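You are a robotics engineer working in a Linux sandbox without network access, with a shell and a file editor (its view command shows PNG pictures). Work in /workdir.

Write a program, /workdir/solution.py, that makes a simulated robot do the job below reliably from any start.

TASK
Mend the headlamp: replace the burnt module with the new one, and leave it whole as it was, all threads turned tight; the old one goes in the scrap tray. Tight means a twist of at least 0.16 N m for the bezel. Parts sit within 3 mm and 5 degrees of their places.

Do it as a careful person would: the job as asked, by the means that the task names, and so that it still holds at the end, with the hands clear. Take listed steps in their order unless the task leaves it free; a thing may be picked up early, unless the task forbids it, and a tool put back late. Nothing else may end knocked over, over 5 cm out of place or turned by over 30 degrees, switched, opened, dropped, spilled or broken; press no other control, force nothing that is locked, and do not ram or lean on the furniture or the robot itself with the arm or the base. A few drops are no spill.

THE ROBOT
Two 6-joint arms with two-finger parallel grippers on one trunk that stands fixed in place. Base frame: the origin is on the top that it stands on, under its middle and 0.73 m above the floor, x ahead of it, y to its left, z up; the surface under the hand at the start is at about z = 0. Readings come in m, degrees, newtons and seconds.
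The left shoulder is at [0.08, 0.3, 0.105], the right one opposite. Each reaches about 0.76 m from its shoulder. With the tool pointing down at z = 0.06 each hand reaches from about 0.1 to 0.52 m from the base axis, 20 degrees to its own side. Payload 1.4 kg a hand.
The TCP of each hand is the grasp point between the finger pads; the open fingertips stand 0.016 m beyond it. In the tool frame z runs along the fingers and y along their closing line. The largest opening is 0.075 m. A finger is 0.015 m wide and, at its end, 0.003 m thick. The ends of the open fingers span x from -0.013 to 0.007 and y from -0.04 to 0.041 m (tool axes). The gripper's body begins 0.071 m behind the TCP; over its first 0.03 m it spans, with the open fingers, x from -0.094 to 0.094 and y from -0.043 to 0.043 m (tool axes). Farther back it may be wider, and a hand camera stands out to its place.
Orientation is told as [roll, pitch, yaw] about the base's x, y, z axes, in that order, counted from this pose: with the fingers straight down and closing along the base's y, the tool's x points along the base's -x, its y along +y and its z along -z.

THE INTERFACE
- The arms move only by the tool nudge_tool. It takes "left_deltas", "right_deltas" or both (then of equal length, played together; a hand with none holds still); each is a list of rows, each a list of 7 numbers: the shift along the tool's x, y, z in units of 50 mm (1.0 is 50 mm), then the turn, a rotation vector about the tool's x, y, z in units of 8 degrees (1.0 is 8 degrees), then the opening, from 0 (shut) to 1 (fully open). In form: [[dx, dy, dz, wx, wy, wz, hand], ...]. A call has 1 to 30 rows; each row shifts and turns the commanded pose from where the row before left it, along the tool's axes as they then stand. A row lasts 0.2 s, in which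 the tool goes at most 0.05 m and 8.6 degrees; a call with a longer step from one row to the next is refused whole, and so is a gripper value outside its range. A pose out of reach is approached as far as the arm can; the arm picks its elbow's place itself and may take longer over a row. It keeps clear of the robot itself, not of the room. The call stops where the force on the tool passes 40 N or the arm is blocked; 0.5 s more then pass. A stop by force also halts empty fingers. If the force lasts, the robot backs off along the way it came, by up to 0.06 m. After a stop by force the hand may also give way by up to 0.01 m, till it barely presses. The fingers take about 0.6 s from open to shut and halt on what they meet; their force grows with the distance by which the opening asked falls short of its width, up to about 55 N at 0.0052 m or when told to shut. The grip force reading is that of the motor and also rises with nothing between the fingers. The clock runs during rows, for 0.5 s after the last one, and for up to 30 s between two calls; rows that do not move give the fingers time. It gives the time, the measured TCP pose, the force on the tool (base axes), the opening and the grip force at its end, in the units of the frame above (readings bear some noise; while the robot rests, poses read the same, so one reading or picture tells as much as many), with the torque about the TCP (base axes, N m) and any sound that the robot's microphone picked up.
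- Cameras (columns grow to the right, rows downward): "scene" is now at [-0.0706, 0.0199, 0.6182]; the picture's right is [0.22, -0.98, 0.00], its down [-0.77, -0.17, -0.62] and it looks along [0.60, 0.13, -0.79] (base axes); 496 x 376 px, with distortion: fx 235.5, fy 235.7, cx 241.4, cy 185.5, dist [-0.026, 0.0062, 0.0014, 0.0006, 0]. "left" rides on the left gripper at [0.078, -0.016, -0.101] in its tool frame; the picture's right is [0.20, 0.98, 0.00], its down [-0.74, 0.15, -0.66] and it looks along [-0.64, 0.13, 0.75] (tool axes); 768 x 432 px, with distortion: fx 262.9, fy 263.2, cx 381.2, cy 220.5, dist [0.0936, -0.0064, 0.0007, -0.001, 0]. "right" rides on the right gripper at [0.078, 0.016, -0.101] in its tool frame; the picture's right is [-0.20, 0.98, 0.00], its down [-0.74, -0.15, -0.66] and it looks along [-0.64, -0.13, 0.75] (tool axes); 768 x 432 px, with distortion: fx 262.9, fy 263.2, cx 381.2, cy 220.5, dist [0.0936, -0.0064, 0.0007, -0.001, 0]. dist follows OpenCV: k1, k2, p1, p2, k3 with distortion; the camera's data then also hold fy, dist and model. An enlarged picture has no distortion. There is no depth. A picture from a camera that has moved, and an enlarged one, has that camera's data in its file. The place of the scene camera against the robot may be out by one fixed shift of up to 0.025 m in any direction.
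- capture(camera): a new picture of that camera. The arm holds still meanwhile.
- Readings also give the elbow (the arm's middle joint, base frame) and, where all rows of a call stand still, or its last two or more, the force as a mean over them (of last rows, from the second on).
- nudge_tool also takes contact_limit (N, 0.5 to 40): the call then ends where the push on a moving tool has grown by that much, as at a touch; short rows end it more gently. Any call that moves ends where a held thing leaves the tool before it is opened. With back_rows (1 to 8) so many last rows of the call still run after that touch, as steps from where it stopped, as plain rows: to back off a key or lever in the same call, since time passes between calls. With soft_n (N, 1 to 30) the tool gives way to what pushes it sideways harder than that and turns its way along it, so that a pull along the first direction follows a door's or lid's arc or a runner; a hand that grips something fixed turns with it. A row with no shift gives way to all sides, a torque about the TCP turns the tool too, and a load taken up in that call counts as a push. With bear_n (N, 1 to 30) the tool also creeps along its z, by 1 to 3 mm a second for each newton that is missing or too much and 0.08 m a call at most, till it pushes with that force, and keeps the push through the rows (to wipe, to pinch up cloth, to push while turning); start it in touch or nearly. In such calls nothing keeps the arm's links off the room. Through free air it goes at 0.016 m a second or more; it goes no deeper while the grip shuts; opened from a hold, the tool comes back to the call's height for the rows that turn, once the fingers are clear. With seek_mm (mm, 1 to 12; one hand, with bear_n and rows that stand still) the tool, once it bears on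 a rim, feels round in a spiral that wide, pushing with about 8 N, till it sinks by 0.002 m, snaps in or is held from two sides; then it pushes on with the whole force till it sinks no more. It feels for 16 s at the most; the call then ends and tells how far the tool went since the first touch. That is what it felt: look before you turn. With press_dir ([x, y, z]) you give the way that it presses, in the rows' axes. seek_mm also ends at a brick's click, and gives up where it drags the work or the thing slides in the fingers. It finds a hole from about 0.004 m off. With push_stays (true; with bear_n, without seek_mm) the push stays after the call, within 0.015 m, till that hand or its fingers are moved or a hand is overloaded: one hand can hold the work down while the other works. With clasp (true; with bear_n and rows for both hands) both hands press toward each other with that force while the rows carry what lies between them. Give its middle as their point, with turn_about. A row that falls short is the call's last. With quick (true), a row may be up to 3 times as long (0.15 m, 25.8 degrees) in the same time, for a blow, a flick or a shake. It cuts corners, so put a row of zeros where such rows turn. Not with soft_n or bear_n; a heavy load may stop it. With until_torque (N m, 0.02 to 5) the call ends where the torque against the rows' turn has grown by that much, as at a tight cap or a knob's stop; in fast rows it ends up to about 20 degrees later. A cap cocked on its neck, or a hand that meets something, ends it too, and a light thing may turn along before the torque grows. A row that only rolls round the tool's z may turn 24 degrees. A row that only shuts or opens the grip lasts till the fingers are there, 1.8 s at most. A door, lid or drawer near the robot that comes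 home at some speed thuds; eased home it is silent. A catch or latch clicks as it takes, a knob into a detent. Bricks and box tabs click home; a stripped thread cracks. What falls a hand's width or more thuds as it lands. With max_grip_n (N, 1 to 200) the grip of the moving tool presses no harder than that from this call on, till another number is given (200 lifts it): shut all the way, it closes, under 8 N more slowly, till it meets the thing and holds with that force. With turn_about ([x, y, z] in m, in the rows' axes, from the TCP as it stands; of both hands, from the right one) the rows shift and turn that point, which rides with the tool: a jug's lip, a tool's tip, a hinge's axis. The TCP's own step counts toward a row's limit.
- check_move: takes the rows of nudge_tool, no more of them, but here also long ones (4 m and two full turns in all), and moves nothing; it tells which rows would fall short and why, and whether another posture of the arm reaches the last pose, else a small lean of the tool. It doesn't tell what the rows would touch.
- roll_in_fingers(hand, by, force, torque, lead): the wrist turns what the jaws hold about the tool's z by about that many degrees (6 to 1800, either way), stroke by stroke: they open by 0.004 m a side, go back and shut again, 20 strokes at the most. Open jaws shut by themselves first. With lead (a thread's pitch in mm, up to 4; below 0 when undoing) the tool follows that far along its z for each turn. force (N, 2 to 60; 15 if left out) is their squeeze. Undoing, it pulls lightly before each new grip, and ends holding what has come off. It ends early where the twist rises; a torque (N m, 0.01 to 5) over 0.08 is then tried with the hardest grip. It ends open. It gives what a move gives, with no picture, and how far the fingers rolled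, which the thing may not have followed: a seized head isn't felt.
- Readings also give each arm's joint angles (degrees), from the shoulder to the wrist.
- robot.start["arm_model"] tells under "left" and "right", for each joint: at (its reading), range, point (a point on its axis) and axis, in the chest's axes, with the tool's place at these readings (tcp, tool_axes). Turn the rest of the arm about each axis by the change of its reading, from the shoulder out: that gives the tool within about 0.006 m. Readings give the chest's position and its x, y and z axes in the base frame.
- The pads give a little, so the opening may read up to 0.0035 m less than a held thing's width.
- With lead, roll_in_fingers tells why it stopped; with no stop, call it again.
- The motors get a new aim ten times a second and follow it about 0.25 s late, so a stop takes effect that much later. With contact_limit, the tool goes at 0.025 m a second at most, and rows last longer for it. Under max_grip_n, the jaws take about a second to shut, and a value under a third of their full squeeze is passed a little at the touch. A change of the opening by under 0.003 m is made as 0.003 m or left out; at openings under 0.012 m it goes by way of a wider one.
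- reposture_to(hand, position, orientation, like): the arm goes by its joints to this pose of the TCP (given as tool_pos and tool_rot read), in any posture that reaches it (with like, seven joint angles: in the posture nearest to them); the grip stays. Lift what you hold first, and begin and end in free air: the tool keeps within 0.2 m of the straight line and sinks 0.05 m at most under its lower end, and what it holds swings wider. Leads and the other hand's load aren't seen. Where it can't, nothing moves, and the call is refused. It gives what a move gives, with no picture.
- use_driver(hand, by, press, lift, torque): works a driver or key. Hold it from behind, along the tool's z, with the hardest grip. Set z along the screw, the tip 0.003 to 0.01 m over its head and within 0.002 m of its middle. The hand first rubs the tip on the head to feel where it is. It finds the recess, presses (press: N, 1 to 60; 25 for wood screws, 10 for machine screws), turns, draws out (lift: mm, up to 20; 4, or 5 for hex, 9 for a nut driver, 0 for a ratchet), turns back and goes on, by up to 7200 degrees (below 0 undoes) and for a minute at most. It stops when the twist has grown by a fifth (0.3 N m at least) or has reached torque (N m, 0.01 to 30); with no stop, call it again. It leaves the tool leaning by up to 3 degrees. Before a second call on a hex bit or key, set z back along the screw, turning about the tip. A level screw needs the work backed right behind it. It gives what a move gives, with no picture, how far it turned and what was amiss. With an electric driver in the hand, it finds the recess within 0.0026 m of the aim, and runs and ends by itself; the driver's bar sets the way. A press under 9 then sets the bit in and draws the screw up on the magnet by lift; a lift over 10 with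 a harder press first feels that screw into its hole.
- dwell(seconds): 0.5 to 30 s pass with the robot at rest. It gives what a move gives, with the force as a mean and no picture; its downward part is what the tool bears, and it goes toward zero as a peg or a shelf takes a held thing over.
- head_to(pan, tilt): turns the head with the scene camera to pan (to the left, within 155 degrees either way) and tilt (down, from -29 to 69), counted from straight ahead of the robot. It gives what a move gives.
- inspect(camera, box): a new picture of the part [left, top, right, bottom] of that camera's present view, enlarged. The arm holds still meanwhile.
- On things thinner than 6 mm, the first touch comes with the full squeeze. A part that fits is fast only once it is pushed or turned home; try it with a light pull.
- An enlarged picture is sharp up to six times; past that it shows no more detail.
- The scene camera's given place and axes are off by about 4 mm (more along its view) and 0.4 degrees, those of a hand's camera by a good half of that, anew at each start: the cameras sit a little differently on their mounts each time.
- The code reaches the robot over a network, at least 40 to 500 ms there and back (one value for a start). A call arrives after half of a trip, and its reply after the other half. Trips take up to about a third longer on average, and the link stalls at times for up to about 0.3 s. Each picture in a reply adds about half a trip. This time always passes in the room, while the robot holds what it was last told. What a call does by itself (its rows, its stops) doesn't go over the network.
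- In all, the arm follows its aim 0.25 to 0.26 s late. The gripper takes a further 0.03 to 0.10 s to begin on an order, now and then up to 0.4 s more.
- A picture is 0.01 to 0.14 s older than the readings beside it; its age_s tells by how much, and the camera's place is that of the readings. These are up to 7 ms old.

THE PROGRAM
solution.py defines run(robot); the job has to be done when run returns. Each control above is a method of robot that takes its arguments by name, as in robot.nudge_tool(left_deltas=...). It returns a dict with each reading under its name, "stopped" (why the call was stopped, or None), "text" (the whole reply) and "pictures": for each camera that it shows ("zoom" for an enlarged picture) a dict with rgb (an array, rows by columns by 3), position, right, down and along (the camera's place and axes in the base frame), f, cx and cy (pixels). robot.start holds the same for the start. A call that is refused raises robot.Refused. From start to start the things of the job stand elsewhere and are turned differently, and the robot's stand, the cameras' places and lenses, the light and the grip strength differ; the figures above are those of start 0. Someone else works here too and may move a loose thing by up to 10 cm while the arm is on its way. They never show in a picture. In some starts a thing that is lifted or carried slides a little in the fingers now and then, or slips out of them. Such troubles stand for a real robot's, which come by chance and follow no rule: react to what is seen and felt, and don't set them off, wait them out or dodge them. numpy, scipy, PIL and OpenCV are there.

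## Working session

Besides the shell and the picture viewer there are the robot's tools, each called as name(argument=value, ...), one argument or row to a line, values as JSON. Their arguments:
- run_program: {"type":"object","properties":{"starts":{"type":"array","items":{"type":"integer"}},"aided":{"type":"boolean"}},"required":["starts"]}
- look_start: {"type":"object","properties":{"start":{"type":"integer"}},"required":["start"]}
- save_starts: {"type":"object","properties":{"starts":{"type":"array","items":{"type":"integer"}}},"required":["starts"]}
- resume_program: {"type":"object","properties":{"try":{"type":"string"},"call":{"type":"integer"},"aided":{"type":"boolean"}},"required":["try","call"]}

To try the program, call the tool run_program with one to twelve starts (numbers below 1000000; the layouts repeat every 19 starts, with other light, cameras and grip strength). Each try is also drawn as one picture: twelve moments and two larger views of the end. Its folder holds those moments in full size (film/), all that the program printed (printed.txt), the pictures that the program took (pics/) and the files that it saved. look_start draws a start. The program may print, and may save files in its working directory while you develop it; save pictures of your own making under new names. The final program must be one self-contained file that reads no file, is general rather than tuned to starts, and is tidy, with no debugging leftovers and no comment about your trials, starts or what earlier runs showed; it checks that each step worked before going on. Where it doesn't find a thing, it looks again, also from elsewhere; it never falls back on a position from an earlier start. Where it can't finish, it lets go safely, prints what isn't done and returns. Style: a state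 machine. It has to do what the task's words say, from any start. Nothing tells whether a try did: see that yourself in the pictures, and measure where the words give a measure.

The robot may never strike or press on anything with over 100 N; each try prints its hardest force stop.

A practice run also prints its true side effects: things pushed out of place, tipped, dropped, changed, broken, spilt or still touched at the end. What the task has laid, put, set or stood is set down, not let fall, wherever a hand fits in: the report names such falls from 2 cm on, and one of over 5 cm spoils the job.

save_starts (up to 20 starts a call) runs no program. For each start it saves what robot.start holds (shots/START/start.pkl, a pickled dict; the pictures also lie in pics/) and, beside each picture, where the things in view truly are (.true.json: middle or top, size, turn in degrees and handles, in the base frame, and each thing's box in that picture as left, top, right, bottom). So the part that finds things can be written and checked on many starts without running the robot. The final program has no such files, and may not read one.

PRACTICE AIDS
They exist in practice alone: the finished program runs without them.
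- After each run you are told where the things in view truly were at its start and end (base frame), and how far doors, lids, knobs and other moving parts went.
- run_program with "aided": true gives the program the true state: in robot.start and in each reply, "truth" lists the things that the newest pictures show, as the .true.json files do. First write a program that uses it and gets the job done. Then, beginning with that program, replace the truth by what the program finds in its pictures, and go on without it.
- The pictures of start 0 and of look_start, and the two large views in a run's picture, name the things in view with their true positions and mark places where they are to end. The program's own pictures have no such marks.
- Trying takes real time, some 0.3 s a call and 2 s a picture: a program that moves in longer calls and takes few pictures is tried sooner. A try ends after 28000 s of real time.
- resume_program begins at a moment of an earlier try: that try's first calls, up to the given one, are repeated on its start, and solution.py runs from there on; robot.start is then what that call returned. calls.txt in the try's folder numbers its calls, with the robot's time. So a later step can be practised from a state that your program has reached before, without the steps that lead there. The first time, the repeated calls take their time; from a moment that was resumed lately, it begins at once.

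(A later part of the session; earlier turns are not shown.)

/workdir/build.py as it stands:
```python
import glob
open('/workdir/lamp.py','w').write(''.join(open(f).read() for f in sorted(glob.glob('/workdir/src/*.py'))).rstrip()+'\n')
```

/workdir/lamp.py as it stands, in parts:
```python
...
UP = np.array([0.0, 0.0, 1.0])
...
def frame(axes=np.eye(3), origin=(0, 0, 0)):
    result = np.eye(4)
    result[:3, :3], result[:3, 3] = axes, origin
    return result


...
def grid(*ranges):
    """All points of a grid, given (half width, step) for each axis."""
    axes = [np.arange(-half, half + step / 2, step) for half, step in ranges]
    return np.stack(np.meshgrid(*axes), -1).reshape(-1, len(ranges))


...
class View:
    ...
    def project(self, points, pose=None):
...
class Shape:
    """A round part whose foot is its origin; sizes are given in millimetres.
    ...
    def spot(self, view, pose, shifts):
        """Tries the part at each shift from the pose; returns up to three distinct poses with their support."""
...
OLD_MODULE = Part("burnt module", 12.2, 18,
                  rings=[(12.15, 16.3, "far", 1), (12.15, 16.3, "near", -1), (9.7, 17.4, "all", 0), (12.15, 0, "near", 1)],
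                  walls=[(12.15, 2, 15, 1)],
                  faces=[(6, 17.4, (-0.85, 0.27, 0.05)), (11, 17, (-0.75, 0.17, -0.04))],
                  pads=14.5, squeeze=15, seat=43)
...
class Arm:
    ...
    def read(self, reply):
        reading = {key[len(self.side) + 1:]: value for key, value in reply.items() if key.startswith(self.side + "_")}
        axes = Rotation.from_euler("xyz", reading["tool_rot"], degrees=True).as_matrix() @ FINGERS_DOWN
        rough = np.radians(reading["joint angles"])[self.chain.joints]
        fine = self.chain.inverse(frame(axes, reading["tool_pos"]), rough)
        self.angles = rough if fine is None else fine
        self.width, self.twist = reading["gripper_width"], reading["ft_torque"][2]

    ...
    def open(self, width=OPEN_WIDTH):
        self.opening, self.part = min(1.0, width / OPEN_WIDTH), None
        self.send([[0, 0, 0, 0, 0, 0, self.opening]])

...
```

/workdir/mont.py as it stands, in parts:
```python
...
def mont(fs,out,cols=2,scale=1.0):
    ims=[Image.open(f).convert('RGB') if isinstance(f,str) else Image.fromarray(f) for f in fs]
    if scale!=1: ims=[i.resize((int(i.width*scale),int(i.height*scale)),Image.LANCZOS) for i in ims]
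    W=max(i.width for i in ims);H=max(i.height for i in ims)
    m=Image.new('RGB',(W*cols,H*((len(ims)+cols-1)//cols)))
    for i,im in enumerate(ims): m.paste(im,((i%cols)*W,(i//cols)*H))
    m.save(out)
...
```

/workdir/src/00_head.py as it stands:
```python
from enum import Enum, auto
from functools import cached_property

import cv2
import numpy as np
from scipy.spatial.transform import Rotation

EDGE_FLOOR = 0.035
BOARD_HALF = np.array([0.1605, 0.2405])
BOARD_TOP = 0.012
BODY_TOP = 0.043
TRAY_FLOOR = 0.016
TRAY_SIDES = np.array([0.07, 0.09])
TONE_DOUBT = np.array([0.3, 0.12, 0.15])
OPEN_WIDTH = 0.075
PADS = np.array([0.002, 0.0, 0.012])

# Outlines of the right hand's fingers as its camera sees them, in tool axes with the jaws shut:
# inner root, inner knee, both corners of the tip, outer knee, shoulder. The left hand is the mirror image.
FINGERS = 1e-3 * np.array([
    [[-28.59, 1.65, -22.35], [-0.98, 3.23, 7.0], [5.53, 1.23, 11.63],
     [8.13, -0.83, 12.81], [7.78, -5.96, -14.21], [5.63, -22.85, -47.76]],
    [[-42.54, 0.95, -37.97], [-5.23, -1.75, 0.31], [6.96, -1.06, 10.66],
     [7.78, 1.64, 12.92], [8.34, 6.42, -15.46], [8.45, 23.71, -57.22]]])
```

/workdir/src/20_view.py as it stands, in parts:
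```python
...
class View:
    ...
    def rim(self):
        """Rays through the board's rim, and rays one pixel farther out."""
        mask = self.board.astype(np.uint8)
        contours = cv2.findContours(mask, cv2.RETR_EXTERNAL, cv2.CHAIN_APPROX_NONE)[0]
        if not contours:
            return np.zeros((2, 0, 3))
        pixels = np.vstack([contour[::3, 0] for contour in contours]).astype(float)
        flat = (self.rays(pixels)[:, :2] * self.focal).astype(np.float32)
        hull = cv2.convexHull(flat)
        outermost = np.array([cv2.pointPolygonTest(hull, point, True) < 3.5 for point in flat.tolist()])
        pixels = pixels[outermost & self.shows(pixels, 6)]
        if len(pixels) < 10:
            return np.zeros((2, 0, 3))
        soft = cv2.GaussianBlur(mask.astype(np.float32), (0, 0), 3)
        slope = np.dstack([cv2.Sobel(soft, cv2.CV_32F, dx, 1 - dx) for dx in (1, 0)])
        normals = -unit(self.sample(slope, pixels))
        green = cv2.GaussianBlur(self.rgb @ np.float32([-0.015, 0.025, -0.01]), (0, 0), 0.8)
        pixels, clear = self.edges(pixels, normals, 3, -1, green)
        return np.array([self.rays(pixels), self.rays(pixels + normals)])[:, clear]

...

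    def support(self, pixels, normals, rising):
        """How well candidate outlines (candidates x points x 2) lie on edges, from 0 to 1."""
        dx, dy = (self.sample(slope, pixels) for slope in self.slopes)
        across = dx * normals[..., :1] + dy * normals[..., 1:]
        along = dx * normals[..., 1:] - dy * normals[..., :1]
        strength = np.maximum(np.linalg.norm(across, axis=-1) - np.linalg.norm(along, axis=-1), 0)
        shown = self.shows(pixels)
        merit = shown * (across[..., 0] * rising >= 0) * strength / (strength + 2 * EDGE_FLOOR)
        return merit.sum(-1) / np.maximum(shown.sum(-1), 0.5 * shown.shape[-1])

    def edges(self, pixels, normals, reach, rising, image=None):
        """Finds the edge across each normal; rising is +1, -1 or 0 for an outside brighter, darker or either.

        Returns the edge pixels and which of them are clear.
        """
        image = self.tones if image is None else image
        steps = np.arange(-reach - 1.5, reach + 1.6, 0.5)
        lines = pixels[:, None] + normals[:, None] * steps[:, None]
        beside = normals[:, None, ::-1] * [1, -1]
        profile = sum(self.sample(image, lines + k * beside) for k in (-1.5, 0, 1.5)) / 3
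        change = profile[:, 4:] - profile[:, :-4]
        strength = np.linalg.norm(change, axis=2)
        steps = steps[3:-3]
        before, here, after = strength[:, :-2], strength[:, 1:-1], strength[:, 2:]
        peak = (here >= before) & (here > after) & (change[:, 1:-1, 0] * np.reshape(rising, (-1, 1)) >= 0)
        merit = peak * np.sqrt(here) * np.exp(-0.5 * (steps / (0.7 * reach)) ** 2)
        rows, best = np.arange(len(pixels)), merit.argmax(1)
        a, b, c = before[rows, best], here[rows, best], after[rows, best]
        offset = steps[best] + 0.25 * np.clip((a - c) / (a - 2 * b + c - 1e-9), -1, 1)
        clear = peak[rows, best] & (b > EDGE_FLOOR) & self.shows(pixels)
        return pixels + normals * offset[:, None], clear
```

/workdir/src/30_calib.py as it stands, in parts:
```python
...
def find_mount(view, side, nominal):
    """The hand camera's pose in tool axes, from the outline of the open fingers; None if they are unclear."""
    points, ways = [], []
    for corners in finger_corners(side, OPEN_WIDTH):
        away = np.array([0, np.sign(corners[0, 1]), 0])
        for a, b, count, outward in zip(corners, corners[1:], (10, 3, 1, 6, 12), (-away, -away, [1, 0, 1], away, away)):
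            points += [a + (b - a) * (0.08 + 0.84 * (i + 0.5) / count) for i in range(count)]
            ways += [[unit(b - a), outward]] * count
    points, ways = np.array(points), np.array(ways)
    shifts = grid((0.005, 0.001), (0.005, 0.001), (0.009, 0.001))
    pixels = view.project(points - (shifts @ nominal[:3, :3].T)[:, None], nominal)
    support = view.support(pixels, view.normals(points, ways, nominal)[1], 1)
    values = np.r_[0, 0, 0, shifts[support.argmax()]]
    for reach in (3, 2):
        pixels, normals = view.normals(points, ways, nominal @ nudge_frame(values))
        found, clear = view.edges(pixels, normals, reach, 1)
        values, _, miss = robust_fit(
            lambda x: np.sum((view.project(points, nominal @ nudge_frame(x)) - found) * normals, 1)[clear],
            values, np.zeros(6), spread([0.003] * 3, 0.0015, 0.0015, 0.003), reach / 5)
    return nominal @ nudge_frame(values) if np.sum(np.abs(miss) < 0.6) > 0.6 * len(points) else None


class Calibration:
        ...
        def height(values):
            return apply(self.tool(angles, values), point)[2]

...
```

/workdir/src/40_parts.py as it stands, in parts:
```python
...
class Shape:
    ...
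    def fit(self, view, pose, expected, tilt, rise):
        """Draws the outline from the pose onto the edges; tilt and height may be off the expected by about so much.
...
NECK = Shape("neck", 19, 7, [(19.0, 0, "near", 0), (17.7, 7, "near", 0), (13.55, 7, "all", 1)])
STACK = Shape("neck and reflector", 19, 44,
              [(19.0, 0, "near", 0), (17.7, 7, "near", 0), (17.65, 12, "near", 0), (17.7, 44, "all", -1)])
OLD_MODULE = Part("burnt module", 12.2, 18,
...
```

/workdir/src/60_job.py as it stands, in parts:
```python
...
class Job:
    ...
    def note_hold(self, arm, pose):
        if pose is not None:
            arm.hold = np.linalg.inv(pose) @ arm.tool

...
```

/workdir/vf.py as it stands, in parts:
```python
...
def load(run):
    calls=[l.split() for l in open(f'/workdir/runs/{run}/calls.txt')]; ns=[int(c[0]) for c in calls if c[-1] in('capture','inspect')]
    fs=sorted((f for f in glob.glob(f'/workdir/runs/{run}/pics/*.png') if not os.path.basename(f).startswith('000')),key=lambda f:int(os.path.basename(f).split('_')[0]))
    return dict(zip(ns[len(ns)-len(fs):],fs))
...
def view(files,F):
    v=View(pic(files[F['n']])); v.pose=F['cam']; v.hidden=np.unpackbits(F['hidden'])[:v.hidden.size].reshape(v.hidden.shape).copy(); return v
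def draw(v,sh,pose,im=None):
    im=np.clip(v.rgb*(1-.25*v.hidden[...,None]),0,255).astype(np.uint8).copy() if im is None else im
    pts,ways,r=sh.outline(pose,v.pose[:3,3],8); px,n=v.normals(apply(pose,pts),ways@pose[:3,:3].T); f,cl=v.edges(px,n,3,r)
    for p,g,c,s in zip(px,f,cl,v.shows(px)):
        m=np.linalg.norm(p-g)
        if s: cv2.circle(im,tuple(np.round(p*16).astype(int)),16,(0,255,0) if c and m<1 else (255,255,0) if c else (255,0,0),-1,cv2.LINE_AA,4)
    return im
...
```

```bash
cd /workdir; ls runs; grep -n "=====" runs/020_start6/dbg.txt; awk '/===== FIT_BEZEL/{f=1} f' runs/020_start6/dbg.txt | head -90
```

```text
002_start6
003_start6
004_start4
004_start7
005_start6
006_start6
007_start2
007_start6
008_start6
009_start6
010_start6
011_start6
012_start4
014_start6
015_start6
016_start6
017_start6
018_start6
019_start6
020_start6
6:[0 0s] ===== SURVEY
28:[18 28s] ===== UNSCREW
116:[83 164s] ===== PARK_BEZEL
152:[108 194s] ===== PARK_OPTICS
197:[137 223s] ===== SCRAP_OLD
240:[166 257s] ===== FIT_NEW
295:[207 306s] ===== FIT_OPTICS
339:[235 334s] ===== FIT_BEZEL
[235 334s] ===== FIT_BEZEL
[235 334s] PLAN bezel right lean 0 [0, 60]
[236 338s] move r foot [ 245.2 -168.8   87.9] tilt 0.7 spin 0 err [ 0.6 -0.1  1.2] F [0.3, 0.3, 0.9] tw -0.01 w 0.0517
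[237 339s] open r foot [ 245.2 -169.2   87.6] tilt 0.6 spin 0 err [ 0.6 -0.5  0.9] F [0.9, 0.9, 0.4] tw -0.01 w 0.0746 0.0
[238 339s]   look True jump [-0.7  0.4  0.7] dq [-0.0  0.3  0.6  0.0  1.7 -1.1]
[239 339s]     fit bezel [ 244.4 -169.1   12.0] tilt [-0.0  0.1] sup 0.74 share 0.79 from spot [-0.9 -0.3  1.4]
[240 340s] move r foot [ 244.0 -170.0   87.9] tilt 0.0 spin 0 err [-0.4 -0.9 -0.3] F [-3.2, -0.7, -1.8] tw 0.0 w 0.0746
[241 342s] move r foot [ 243.3 -169.2   13.6] tilt 0.0 spin 0 err [-1.1 -0.1  1.6] F [-0.5, -1.0, 1.2] tw -0.01 w 0.0746
[242 345s] settle r foot [ 243.8 -169.5   12.7] tilt 0.0 spin 0 err [-0.6 -0.4  0.7] F [-0.9, 0.8, -1.1] tw 0.02 w 0.0746
[243 345s]   look True jump [ 0.7  0.1 -0.1] dq [-0.0  0.4  0.5  0.1  1.7 -1.1]
[244 345s]     fit bezel [ 244.1 -169.0   12.5] tilt [0.1 0.1] sup 0.75 share 0.77 from spot [-0.3  0.1  0.5]
[245 348s]       TRUTH bezel [ 245.0 -170.0   12.0] tilt 0 yaw 80.0
[245 348s] close r foot [ 244.5 -168.9   12.7] tilt 0.2 spin 0 err [-0.7 -0.0  0.8] F [-0.3, -0.3, 0.9] tw 0.02 w 0.0462 18.5
[246 351s]       TRUTH bezel [ 244.0 -170.0   94.0] tilt 0 yaw 80.0
[246 351s] move r foot [ 243.7 -168.8   95.4] tilt 0.4 spin 0 err [-0.5  0.1  0.7] F [-0.3, -0.9, -1.7] tw 0.01 w 0.0462
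[247 351s]   look True jump [ 0.7 -0.4 -0.4] dq [-0.0  0.4  0.5 -0.0  1.7 -1.1]
[248 351s]     fit bezel [ 244.4 -169.4   94.8] tilt [-0.2 -0.1] sup 0.77 share 0.90 from spot [-1.0 -0.2  0.9]
[249 354s]       TRUTH bezel [320.0 -51.0  96.0] tilt 0 yaw 28.0
[249 354s] move r foot [319.7 -50.9  96.2] tilt 0.2 spin 60 err [-0.5 -1.0  1.6] F [-2.0, -3.7, -2.4] tw 0.02 w 0.0462
[250 355s]       TRUTH bezel [320.0 -51.0  95.0] tilt 0 yaw 28.0
[250 355s] move r foot [320.6 -50.7  95.2] tilt 0.4 spin 60 err [ 0.3 -0.8  2.2] F [0.8, -0.5, -0.3] tw 0.0 w 0.0462
[251 358s]       TRUTH bezel [320.0 -51.0  94.0] tilt 0 yaw 28.0
[251 358s] settle r foot [320.1 -50.9  93.8] tilt 0.2 spin 60 err [-0.1 -0.8  0.8] F [-1.9, -1.8, -2.3] tw -0.03 w 0.0462
[252 358s]   look True jump [-0.0 -0.7  0.1] dq [-0.1  0.4  0.5 -0.0  1.7 -1.1]
[253 358s]     fit bezel [320.1 -51.6  93.7] tilt [-0.1 -0.0] sup 0.73 share 0.85 from spot [ 0.1  0.0 -0.2]
[253 358s]     fit reflector and lens [319.6 -50.9  54.3] tilt [ 0.0 -0.1] sup 0.46 share 0.97 from spot [ 0.0 -1.3 -1.3]
[253 358s]     fit neck [316.8 -49.2  43.1] tilt [-0.0  0.0] sup 0.70 share 0.51 from spot [-0.3  0.8  0.1]
[254 361s]       TRUTH bezel [318.0 -48.0  92.0] tilt 0 yaw 29.0
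[254 361s] settle r foot [318.5 -49.4  92.5] tilt 0.2 spin 60 err [ 1.6 -0.2 -0.5] F [-1.0, -0.9, -0.1] tw -0.01 w 0.0462
[255 361s]   look True jump [-0.9  0.5 -0.2] dq [-0.1  0.4  0.5  0.0  1.7 -1.1]
[256 361s]     fit bezel [317.6 -49.0  92.3] tilt [-0.2  0.1] sup 0.77 share 0.84 from spot [ 0.0 -0.0 -0.0]
[256 361s]     fit reflector and lens [318.4 -50.3  54.4] tilt [-0.0  0.0] sup 0.27 share 0.59 from spot [-1.2 -0.6  1.7]
[256 361s]     fit neck [316.6 -49.0  43.3] tilt [ 0.0 -0.0] sup 0.73 share 0.51 from spot [-0.2  0.2  2.3]
[257 364s]       TRUTH bezel [316.0 -48.0  93.0] tilt 0 yaw 29.0
[257 364s] settle r foot [315.8 -48.2  93.0] tilt 0.1 spin 60 err [-0.8  0.9  0.0] F [0.7, 0.6, 0.0] tw 0.05 w 0.0462
[258 364s]   look True jump [ 0.6 -0.9  0.0] dq [-0.1  0.4  0.6  0.0  1.8 -1.2]
[259 364s]     fit bezel [316.4 -49.1  93.1] tilt [-0.1  0.2] sup 0.73 share 0.82 from spot [ 0.0 -0.0 -0.0]
[259 364s]     fit reflector and lens [318.3 -50.1  54.5] tilt [-0.0  0.0] sup 0.27 share 0.55 from spot [-1.2 -0.5  1.8]
[259 364s]     fit neck [316.6 -48.8  43.1] tilt [-0.0  0.0] sup 0.76 share 0.49 from spot [0.0 0.2 1.1]
[260 368s]       TRUTH new module [319.0 -50.0  43.0] tilt 0 yaw -76.0
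[260 368s]       TRUTH reflector [319.0 -49.0  55.0] tilt 0 yaw -89.0
[260 368s]       TRUTH lens [318.0 -49.0  72.0] tilt 0 yaw -86.0
[260 368s]       TRUTH bezel [317.0 -48.0  49.0] tilt 1 yaw 29.0
[260 368s] move r foot [317.0 -48.6  49.4] tilt 0.4 spin 60 err [0.3 0.2 3.4] F [2.2, 1.1, 5.5] tw -0.01 w 0.0462
[261 368s]       TRUTH reflector [318.0 -49.0  55.0] tilt 0 yaw -89.0
[261 368s]   look True jump [-0.1 -0.2  0.3] dq [-0.1  0.4  0.6  0.1  1.8 -1.2]
[262 368s]     fit bezel [317.1 -48.8  49.9] tilt [-1.1  0.2] sup 0.63 share 0.61 from spot [0.1 0.0 0.3]
[263 375s]       TRUTH bezel [317.0 -48.0  50.0] tilt 0 yaw 29.0
[263 375s] wiggle r foot [316.7 -48.8  50.3] tilt 0.6 spin 60 err [-0.2  0.1  4.3] F [-0.2, -0.8, 0.8] tw -0.02 w 0.0462
[264 375s]   look True jump [ 0.2  0.3 -0.2] dq [-0.1  0.4  0.5  0.1  1.8 -1.2]
[265 375s]     fit bezel [317.0 -48.4  50.1] tilt [-0.7 -0.1] sup 0.63 share 0.63 from spot [ 0.0 -0.0 -0.0]
[266 382s] wiggle r foot [317.1 -47.6  50.6] tilt 0.7 spin 60 err [0.2 1.0 4.6] F [1.7, 2.0, 1.4] tw -0.06 w 0.0462
[267 382s]   look True jump [ 0.3 -0.2 -0.2] dq [-0.1  0.4  0.5  0.1  1.8 -1.2]
[268 382s]     fit bezel [317.3 -47.9  50.4] tilt [-0.5 -0.4] sup 0.63 share 0.61 from spot [-0.0 -0.0  0.0]
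[269 386s]       TRUTH bezel [317.0 -48.0  94.0] tilt 0 yaw 29.0
[269 386s] move r foot [317.3 -49.7  94.3] tilt 0.3 spin 60 err [ 0.6 -0.9  1.3] F [-4.1, -2.8, -2.2] tw 0.0 w 0.0462
[270 388s]       TRUTH bezel [317.0 -47.0  92.0] tilt 0 yaw 29.0
[270 388s] settle r foot [316.7 -48.1  92.4] tilt 0.1 spin 60 err [ 0.1  0.7 -0.6] F [-1.0, -1.7, -0.5] tw 0.02 w 0.0462
[271 388s]       TRUTH reflector [319.0 -49.0  55.0] tilt 0 yaw -90.0
[271 388s]   look True jump [-0.2  0.3  0.2] dq [-0.1  0.4  0.5  0.1  1.8 -1.2]
[272 388s]     fit bezel [316.5 -47.9  92.3] tilt [ 0.3 -0.2] sup 0.72 share 0.80 from spot [ 0.1 -0.1 -0.2]
[272 388s]     fit reflector and lens [318.9 -49.5  54.5] tilt [-0.0  0.0] sup 0.25 share 0.54 from spot [-0.6  0.1  1.8]
[272 388s]     fit neck [316.5 -48.6  43.2] tilt [-0.0 -0.0] sup 0.76 share 0.46 from spot [-0.1  0.2 -0.8]
[273 393s]       TRUTH bezel [317.0 -49.0  50.0] tilt 0 yaw 29.0
[273 393s] move r foot [317.2 -48.8  49.6] tilt 0.3 spin 60 err [ 0.6 -0.3  3.7] F [2.7, 2.1, 4.8] tw 0.01 w 0.0462
[274 393s]   look True jump [-0.4 -0.2  0.1] dq [-0.1  0.4  0.5  0.1  1.8 -1.2]
[275 393s]     fit bezel [316.8 -48.9  50.0] tilt [-0.7 -0.0] sup 0.65 share 0.63 from spot [0.1 0.1 0.2]
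[276 400s]       TRUTH bezel [318.0 -48.0  50.0] tilt 0 yaw 29.0
[276 400s] wiggle r foot [317.1 -47.7  50.3] tilt 0.6 spin 60 err [0.3 0.9 4.3] F [0.3, 0.9, 0.0] tw 0.08 w 0.0462
[277 400s]   look True jump [ 0.6  0.1 -0.1] dq [-0.1  0.4  0.5  0.1  1.8 -1.2]
[278 400s]     fit bezel [317.8 -47.6  50.2] tilt [-0.7 -0.2] sup 0.64 share 0.63 from spot [-0.0  0.0  0.0]
[279 407s] wiggle r foot [317.6 -48.2  50.3] tilt 0.7 spin 60 err [0.8 0.2 4.3] F [-0.4, -1.0, -0.5] tw 0.03 w 0.0462
[280 407s]   look True jump [ 0.1 -0.1 -0.1] dq [-0.2  0.4  0.5  0.1  1.8 -1.2]
[281 407s]     fit bezel [317.7 -48.4  50.2] tilt [-0.6 -0.2] sup 0.65 share 0.62 from spot [ 0.0 -0.0 -0.0]
[282 410s]       TRUTH bezel [318.0 -48.0  95.0] tilt 0 yaw 29.0
[282 410s] move r foot [318.0 -48.5  94.9] tilt 0.5 spin 60 err [1.3 0.1 1.9] F [-1.5, -2.0, -1.3] tw 0.02 w 0.0462
[283 413s]       TRUTH bezel [316.0 -48.0  93.0] tilt 0 yaw 29.0
[283 413s] settle r foot [316.0 -48.7  93.3] tilt 0.2 spin 60 err [-0.4 -0.0  0.3] F [-0.6, -1.3, -0.9] tw -0.03 w 0.0462
[284 413s]   look True jump [-0.2  0.7 -0.1] dq [-0.2  0.4  0.5  0.0  1.8 -1.2]
[285 413s]     fit bezel [315.9 -48.0  92.9] tilt [0.4 0.0] sup 0.72 share 0.79 from spot [ 0.0 -0.1 -0.2]
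[285 413s]     fit reflector and lens [319.0 -49.5  54.4] tilt [-0.0  0.0] sup 0.25 share 0.51 from spot [-0.5  0.2  1.8]
[285 413s]     fit neck [316.5 -48.3  43.2] tilt [ 0.0 -0.0] sup 0.77 share 0.49 from spot [-0.9  0.3  2.2]
[286 417s]       TRUTH bezel [317.0 -48.0  50.0] tilt 0 yaw 29.0
[286 417s] move r foot [318.0 -47.8  49.6] tilt 0.3 spin 60 err [1.3 0.3 3.6] F [4.6, 2.1, 3.9] tw 0.02 w 0.0462
[287 417s]   look True jump [-0.8 -0.2  0.3] dq [-0.1  0.4  0.5  0.1  1.8 -1.2]
[288 417s]     fit bezel [317.2 -48.1  50.0] tilt [-0.7 -0.0] sup 0.63 share 0.62 from spot [0.1 0.1 0.2]
[289 424s]       TRUTH bezel [318.0 -47.0  50.0] tilt 0 yaw 29.0
[289 424s] wiggle r foot [317.5 -47.4  50.2] tilt 0.7 spin 60 err [0.6 0.7 4.2] F [-0.6, 0.2, -0.3] tw -0.01 w 0.0462
[290 424s]   look True jump [0.4 0.1 0.1] dq [-0.1  0.4  0.5  0.1  1.8 -1.2]
[291 424s]     fit bezel [317.9 -47.2  50.3] tilt [-0.6 -0.4] sup 0.63 share 0.64 from spot [-0.0 -0.0  0.0]
```

```bash
cd /workdir; python3 vf.py 020_start6 253 256 259 272 && python3 -c "
import cv2; print(cv2.imread('pics/m.png').shape)"
```

```text
(870, 1536, 3)
```

View /workdir/pics/m.png

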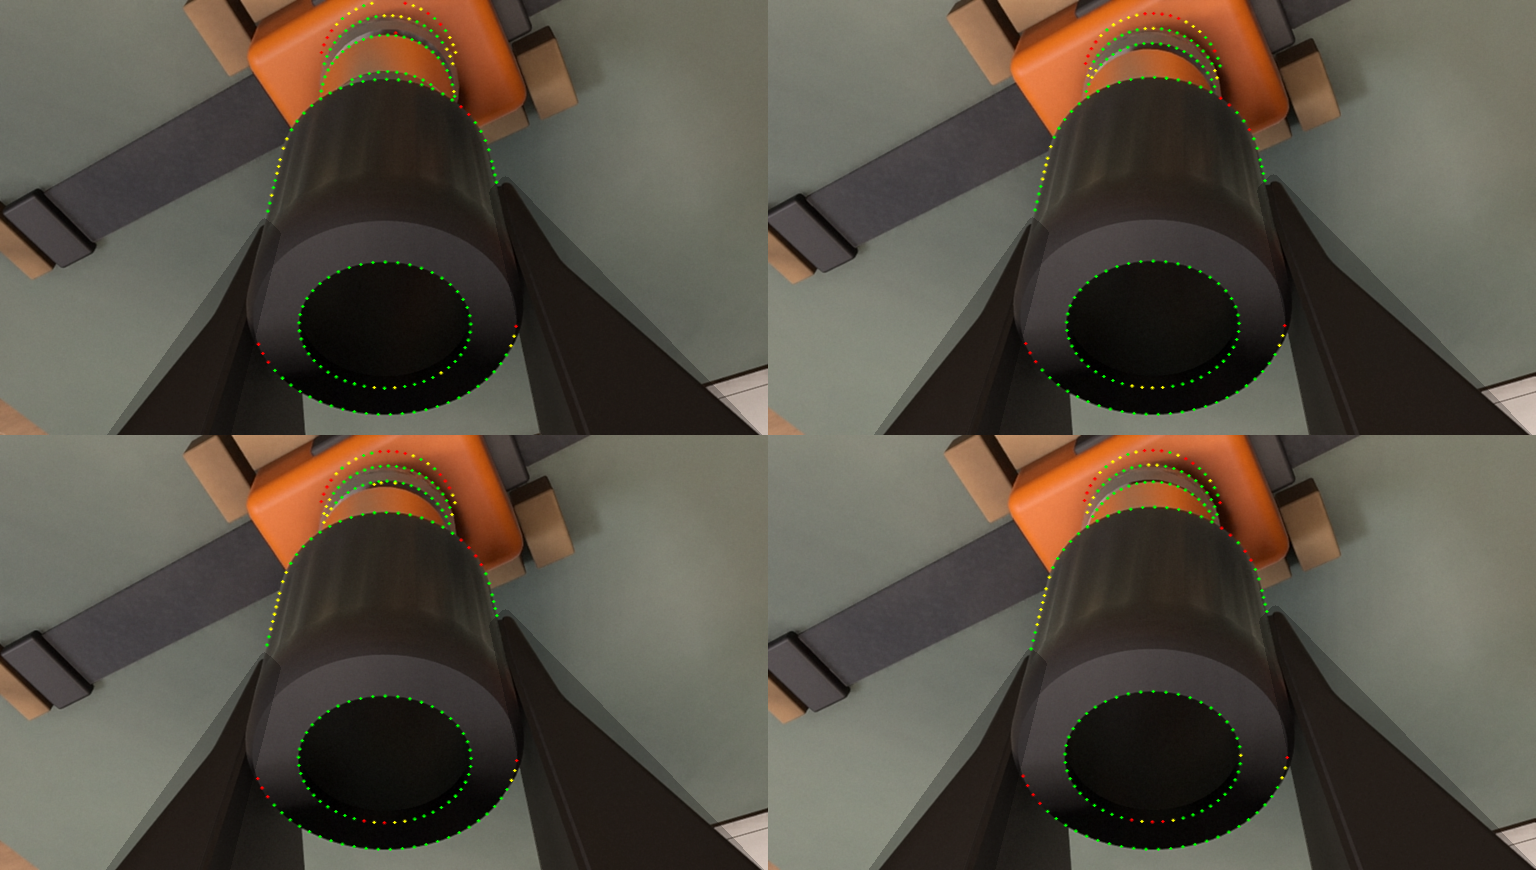

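```bash
cd /workdir; cat > t_st.py <<'E'
from vf import *
run='020_start6'; files=load(run); Fs=pickle.load(open(f'runs/{run}/fits.pkl','rb'))
ims=[]
for n in (253,256,272,285):
    F=[f for f in Fs if f['n']==n]; v=view(files,F[1]); Bc=F[0]['Bc']
    Fw=[f for f in Fs if f['n']==n-1]; w=view(files,Fw[1])
    ex=frame(origin=[.3195-Bc[0],-.050-Bc[1],.043])
    for rings in ([(19.0, 0, "near", 0), (17.7, 7, "near", 0), (17.65, 12, "near", 0), (17.7, 44, "all", -1)],
                  [(19.0, 0, "near", 0), (17.7, 7, "near", 0), (17.65, 12, "near", 0)],
                  [(19.0, 0, "near", 1), (17.65, 12, "near", 0),(17.75,35,"near",0)],):
        S=Shape('s',19,44,rings)
        for pose,sup in S.spot(w,ex,grid((.005,.001),(.005,.001),(.003,.001))):
            p,sh=S.fit(v,S.fit(w,pose,ex,.01,.002)[0],ex,.01,.002)
            print(n,len(rings),round(sup,2),((p[:3,3]+Bc)*1000).round(1),round(sh,2))
    S=lamp.STACK; pose=S.spot(w,ex,grid((.005,.001),(.005,.001),(.003,.001)))[0][0]; p,sh=S.fit(v,S.fit(w,pose,ex,.01,.002)[0],ex,.01,.002)
    c=v.project(p[:3,3]+[0,0,.012]).astype(int)
    for im in (v.rgb.astype(np.uint8),draw(v,S,p)):
        x0=max(0,c[0]-96); y0=max(0,c[1]-80)
        ims.append(cv2.resize(im[y0:y0+108,x0:x0+192],None,fx=4,fy=4,interpolation=cv2.INTER_CUBIC))
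mont(ims[:6],'pics/m.png',2)
E
python3 t_st.py
```

```text
253 4 0.79 [320.7 -51.5  43.6] 0.55
253 4 0.7 [317.1 -52.1  43. ] 0.28
253 4 0.7 [319.9 -49.1  43.1] 0.37
253 3 0.79 [320.7 -51.5  43.6] 0.55
253 3 0.7 [315.4 -48.4  43.3] 0.48
253 3 0.7 [317.1 -52.1  43. ] 0.28
253 3 0.83 [319.5 -50.9  42.4] 0.58
253 3 0.68 [319.5 -50.9  42.4] 0.58
253 3 0.68 [319.8 -49.3  43. ] 0.36
256 4 0.78 [320.  -50.9  43. ] 0.7
256 4 0.74 [314.8 -48.2  43.8] 0.5
256 4 0.72 [316.9 -50.9  42.6] 0.3
256 3 0.78 [320.  -50.9  43. ] 0.7
256 3 0.74 [314.8 -48.2  43.8] 0.5
256 3 0.72 [316.9 -50.9  42.6] 0.3
256 3 0.75 [319.3 -49.2  43. ] 0.32
256 3 0.73 [319.2 -48.5  43.1] 0.31
256 3 0.69 [316.9 -51.4  42.9] 0.28
272 4 0.79 [319.8 -50.5  42.8] 0.61
272 4 0.77 [315.  -47.9  43. ] 0.43
272 4 0.75 [318.7 -48.6  43.1] 0.37
272 3 0.8 [319.8 -50.5  42.8] 0.61
272 3 0.77 [318.6 -48.6  43.1] 0.39
272 3 0.77 [315.  -47.9  43. ] 0.43
272 3 0.8 [318.7 -49.3  43.1] 0.46
272 3 0.76 [315.  -47.9  43.2] 0.45
272 3 0.73 [316.7 -45.6  43. ] 0.36
285 4 0.79 [319.1 -48.4  43. ] 0.33
285 4 0.77 [314.9 -47.6  43.5] 0.42
285 4 0.77 [319.8 -50.2  43.2] 0.58
285 3 0.8 [319.8 -50.2  43.2] 0.58
285 3 0.77 [314.9 -47.6  43.5] 0.42
285 3 0.76 [320.3 -48.2  42.7] 0.31
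285 3 0.78 [318.7 -48.8  43.6] 0.46
285 3 0.76 [314.9 -47.6  43.6] 0.45
285 3 0.72 [318.7 -48.7  43.7] 0.45
```

View /workdir/pics/m.png

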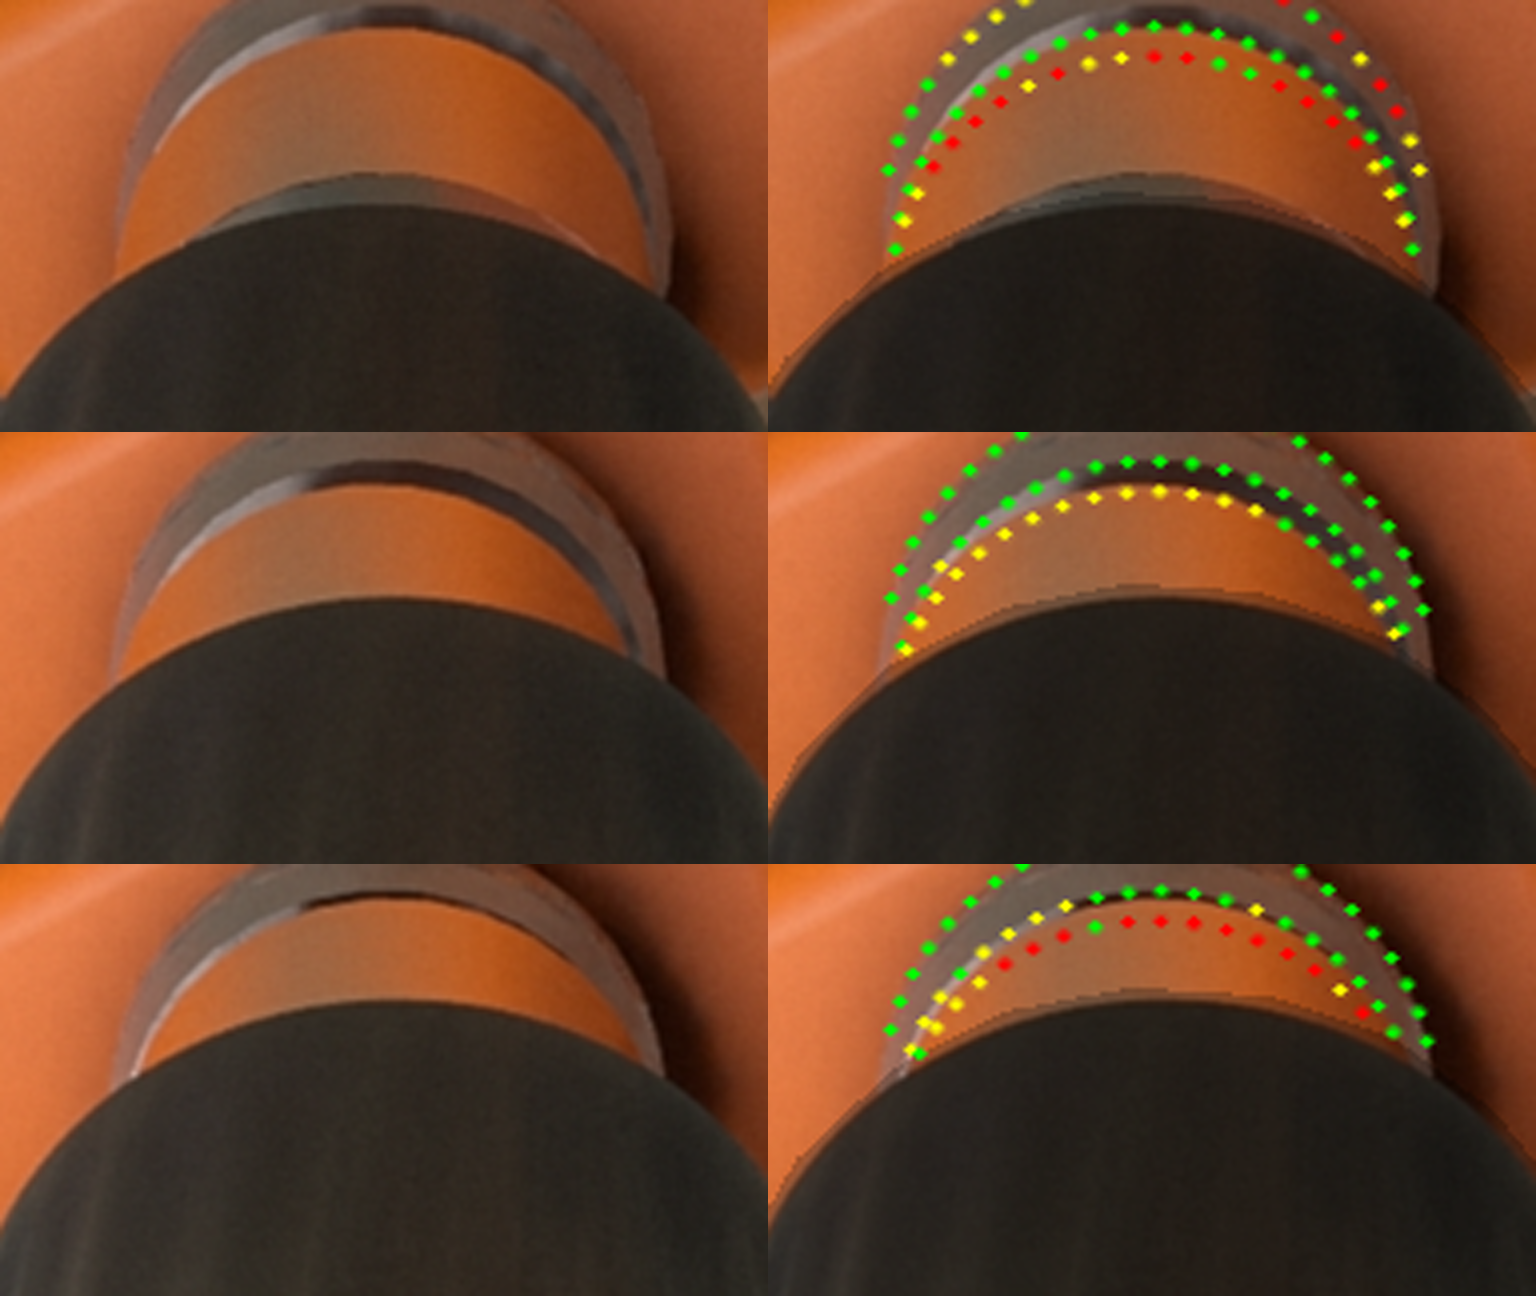

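```bash
cd /workdir; python3 - <<'E'
import re
def sub(f,a,b,n=1):
    s=open(f).read(); assert s.count(a)>=1,(f,a); open(f,'w').write(s.replace(a,b))
sub('src/00_head.py','OPEN_WIDTH = 0.075','''ANY, BRIGHTER, DARKER, REDDER = np.array([[0, 0, 0], [1, 0, 0], [-1, 0, 0], [0, 1, 0]])
OPEN_WIDTH = 0.075''')
sub('src/20_view.py','merit = shown * (across[..., 0] * rising >= 0) * strength','merit = shown * (np.sum(across * outside, -1) >= 0) * strength')
sub('src/20_view.py','def support(self, pixels, normals, rising):','def support(self, pixels, normals, outside):')
sub('src/20_view.py','def edges(self, pixels, normals, reach, rising, image=None):','def edges(self, pixels, normals, reach, outside, image=None):')
sub('src/20_view.py','rising is +1, -1 or 0 for an outside brighter, darker or either.','outside tells how the tones change across it.')
sub('src/20_view.py','(change[:, 1:-1, 0] * np.reshape(rising, (-1, 1)) >= 0)','(np.sum(change[:, 1:-1] * outside[..., None, :], 2) >= 0)')
sub('src/20_view.py','self.edges(pixels, normals, 3, -1, green)','self.edges(pixels, normals, 3, DARKER, green)')
sub('src/30_calib.py','nominal)[1], 1)','nominal)[1], BRIGHTER)')
sub('src/30_calib.py','view.edges(pixels, normals, reach, 1)','view.edges(pixels, normals, reach, BRIGHTER)')
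f='src/40_parts.py'; s=open(f).read()
s=s.replace('rising','outside')
s=s.replace('rows += [(radius, height, low + (high - low) * (i + 0.5) / steps, 0, outside) for i in range(steps)]','rows += [(radius, height, low + (high - low) * (i + 0.5) / steps, 0, *outside) for i in range(steps)]')
s=s.replace('rows += [(radius, height, angle, 1, outside)','rows += [(radius, height, angle, 1, *outside)')
s=s.replace('radius, height, angle, upright, outside = np.transpose(rows)','radius, height, angle, upright, *outside = np.transpose(rows)')
s=s.replace('''        return (radius[:, None] * outward + height[:, None] * UP) / 1000, np.stack([tangent, outward], 1), outside''','''        points = (radius[:, None] * outward + height[:, None] * UP) / 1000
        return points, np.stack([tangent, outward], 1), np.transpose(outside)''')
m={'0':'ANY','1':'BRIGHTER','-1':'DARKER'}
s=re.sub(r'("(?:near|far|all)"), (-?[01])\)',lambda k:f'{k[1]}, {m[k[2]]})',s)
s=re.sub(r'(walls=\[\([\d.]+, \d+, \d+), (-?[01])\)',lambda k:f'{k[1]}, {m[k[2]]})',s)
s=s.replace('''STACK = Shape("neck and reflector", 19, 44,
              [(19.0, 0, "near", ANY), (17.7, 7, "near", ANY), (17.65, 12, "near", ANY), (17.7, 44, "all", DARKER)])''','''NECK_FOOT = Shape("neck's foot", 19, 7, [(19.0, 0, "near", REDDER)])''')
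s=s.replace('[(19.0, 0, "near", ANY), (17.7, 7','[(19.0, 0, "near", REDDER), (17.7, 7')
open(f,'w').write(s)
sub('src/60_job.py','STACK','NECK_FOOT')
E
python3 build.py; sed -n '/^NECK = /,/seat=48/p' src/40_parts.py
cat > t_st.py <<'E'
from vf import *
run='020_start6'; files=load(run); Fs=pickle.load(open(f'runs/{run}/fits.pkl','rb'))
ims=[]
for n in (253,256,259,272,285):
    F=[f for f in Fs if f['n']==n]; v=view(files,F[1]); Bc=F[0]['Bc']
    Fw=[f for f in Fs if f['n']==n-1]; w=view(files,Fw[1])
    ex=frame(origin=[.3195-Bc[0],-.050-Bc[1],.043])
    S=NECK_FOOT
    for rise in (.002,.0003):
      for pose,sup in S.spot(w,ex,grid((.005,.001),(.005,.001),(.003*(rise>.001),.001))):
            p,sh=S.fit(v,S.fit(w,pose,ex,.01,rise)[0],ex,.01,rise)
            print(n,rise,round(sup,2),((p[:3,3]+Bc)*1000).round(1),round(sh,2))
    pose=S.spot(w,ex,grid((.005,.001),(.005,.001),(0,.001)))[0][0]; p,sh=S.fit(v,S.fit(w,pose,ex,.01,rise)[0],ex,.01,rise)
    c=v.project(p[:3,3]+[0,0,.0]).astype(int)
    for im in (draw(v,S,p),):
        x0=max(0,c[0]-96); y0=max(0,c[1]-80)
        ims.append(cv2.resize(im[y0:y0+108,x0:x0+192],None,fx=4,fy=4,interpolation=cv2.INTER_CUBIC))
mont(ims[:4],'pics/m.png',2)
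E
python3 t_st.py
```

```text
NECK = Shape("neck", 19, 7, [(19.0, 0, "near", REDDER), (17.7, 7, "near", ANY), (13.55, 7, "all", BRIGHTER)])
NECK_FOOT = Shape("neck's foot", 19, 7, [(19.0, 0, "near", REDDER)])
OLD_MODULE = Part("burnt module", 12.2, 18,
                  rings=[(12.15, 16.3, "far", BRIGHTER), (12.15, 16.3, "near", DARKER), (9.7, 17.4, "all", ANY), (12.15, 0, "near", BRIGHTER)],
                  walls=[(12.15, 2, 15, BRIGHTER)],
                  faces=[(6, 17.4, (-0.85, 0.27, 0.05)), (11, 17, (-0.75, 0.17, -0.04))],
                  pads=14.5, squeeze=15, seat=43)
NEW_MODULE = Part("new module", 12.2, 18,
                  rings=[(12.15, 16.3, "far", ANY), (9.7, 17.4, "all", DARKER), (12.2, 0, "near", ANY)],
                  walls=[(12.2, 2, 15, ANY)],
                  faces=[(1, 19, (0.35, 0.19, 0.5)), (6.5, 17.4, (0.55, 0.11, -0.04))],
                  pads=14.5, squeeze=15, seat=43)
OPTICS = Part("reflector and lens", 17.7, 32,
              rings=[(17.7, 32, "all", DARKER), (17.75, 23, "near", ANY), (17.65, 0, "near", ANY)],
              walls=[(17.7, 2, 22, ANY)],
              faces=[(5, 32, (0.35, 0.01, -0.09)), (14, 32, (0.3, 0.02, -0.09))],
              pads=11, squeeze=15, seat=55)
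BEZEL = Part("bezel", 23.6, 48.6,
             rings=[(23.6, 0, "near", BRIGHTER), (14.55, 48.6, "near", ANY), (14.55, 48.6, "far", BRIGHTER), (22.25, 48.4, "far", BRIGHTER)],
             walls=[(23.65, 3, 40, BRIGHTER)],
             faces=[(8, 48.6, (-1.5, 0.1, -0.04)), (18.5, 48.6, (-0.9, 0.08, -0.12))],
             pads=18, squeeze=22, seat=48)
253 0.002 0.83 [320.1 -50.7  43.2] 0.85
253 0.002 0.74 [320.  -48.3  43.1] 0.2
253 0.002 0.7 [320.1 -50.7  43.2] 0.85
253 0.0003 0.83 [320.1 -50.8  43. ] 0.85
253 0.0003 0.71 [319.7 -49.5  43. ] 0.29
253 0.0003 0.7 [320.1 -50.8  43. ] 0.85
256 0.002 0.83 [319.9 -50.9  43.5] 0.95
256 0.002 0.76 [319.5 -49.3  43.2] 0.24
256 0.002 0.68 [319.9 -50.9  43.5] 0.95
256 0.0003 0.83 [320.  -50.9  43. ] 0.95
256 0.0003 0.75 [319.8 -49.4  43. ] 0.26
256 0.0003 0.68 [318.3 -51.1  43. ] 0.21
259 0.002 0.85 [319.9 -50.7  43.1] 1.0
259 0.002 0.77 [319.9 -50.7  43.1] 1.0
259 0.002 0.74 [319.9 -50.7  43.1] 1.0
259 0.0003 0.84 [320.  -50.7  43. ] 1.0
259 0.0003 0.76 [319.5 -49.6  43. ] 0.19
272 0.002 0.86 [319.8 -50.4  43.1] 0.93
272 0.002 0.76 [319.8 -50.4  43. ] 0.93
272 0.002 0.74 [319.8 -50.4  43.1] 0.93
272 0.0003 0.86 [319.8 -50.4  43. ] 0.93
272 0.0003 0.75 [319.8 -50.4  43. ] 0.93
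285 0.002 0.85 [319.8 -50.1  43.3] 0.93
285 0.002 0.77 [319.1 -48.7  43. ] 0.2
285 0.002 0.71 [319.8 -50.1  43.3] 0.93
285 0.0003 0.84 [319.9 -50.2  43. ] 0.93
285 0.0003 0.76 [319.9 -50.2  43. ] 0.93
285 0.0003 0.73 [319.1 -48.5  43. ] 0.15
```

View /workdir/pics/m.png

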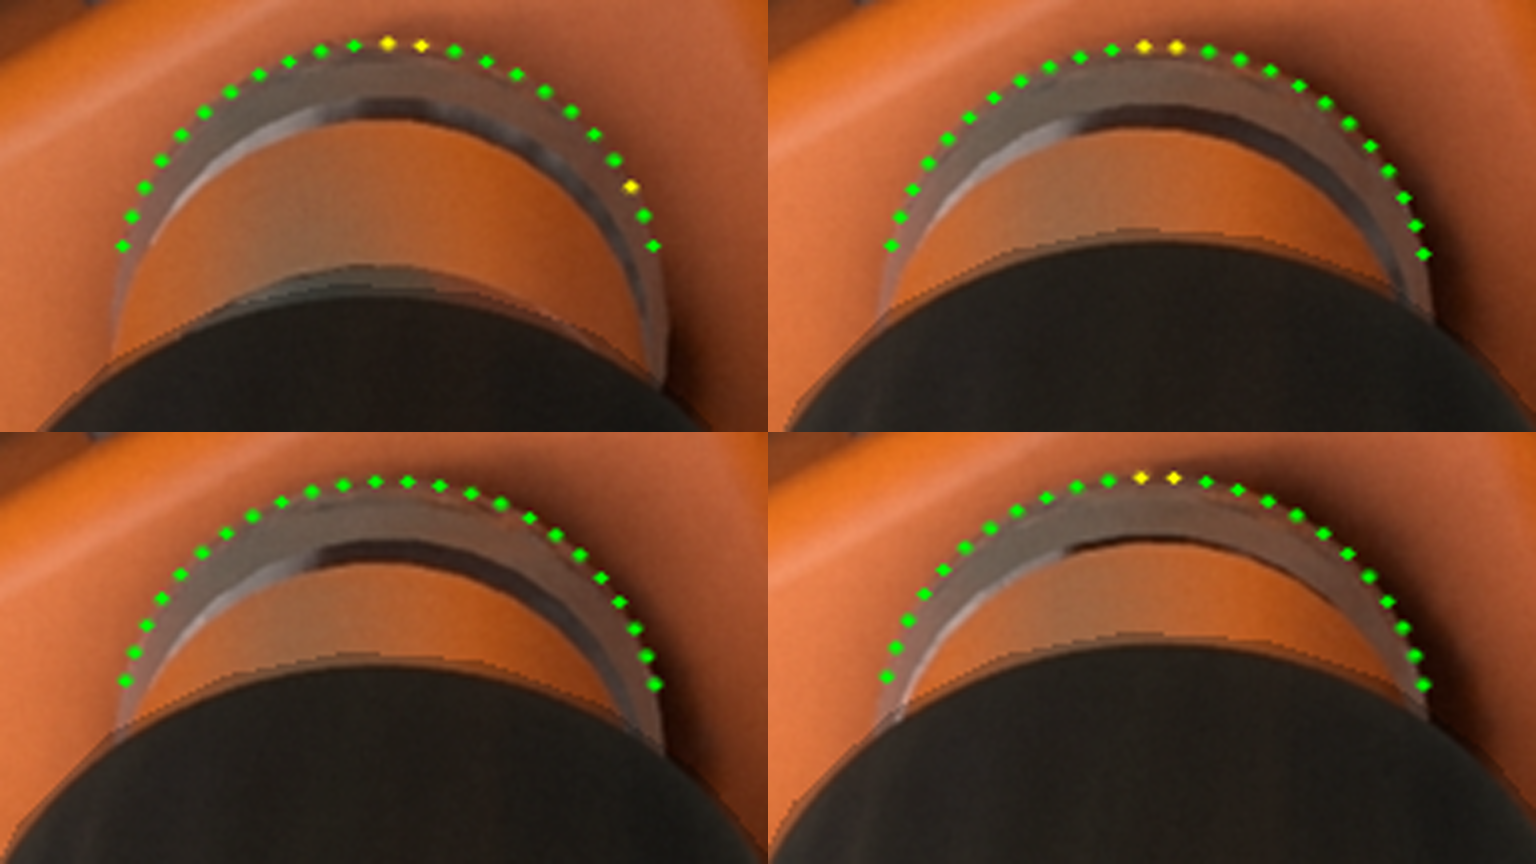

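```bash
cd /workdir; python3 - <<'E'
def sub(f,a,b,n=1):
    s=open(f).read(); assert s.count(a)>=1,(f,a); open(f,'w').write(s.replace(a,b))
sub('src/60_job.py','''        if pose is not None:
            arm.hold =''','''        if pose is not None and arm.part is not OLD_MODULE:
            arm.hold =''')
E
python3 build.py; cat solution.py
```

```text
import sys
sys.path.insert(0, '/workdir')
from dev import run
```

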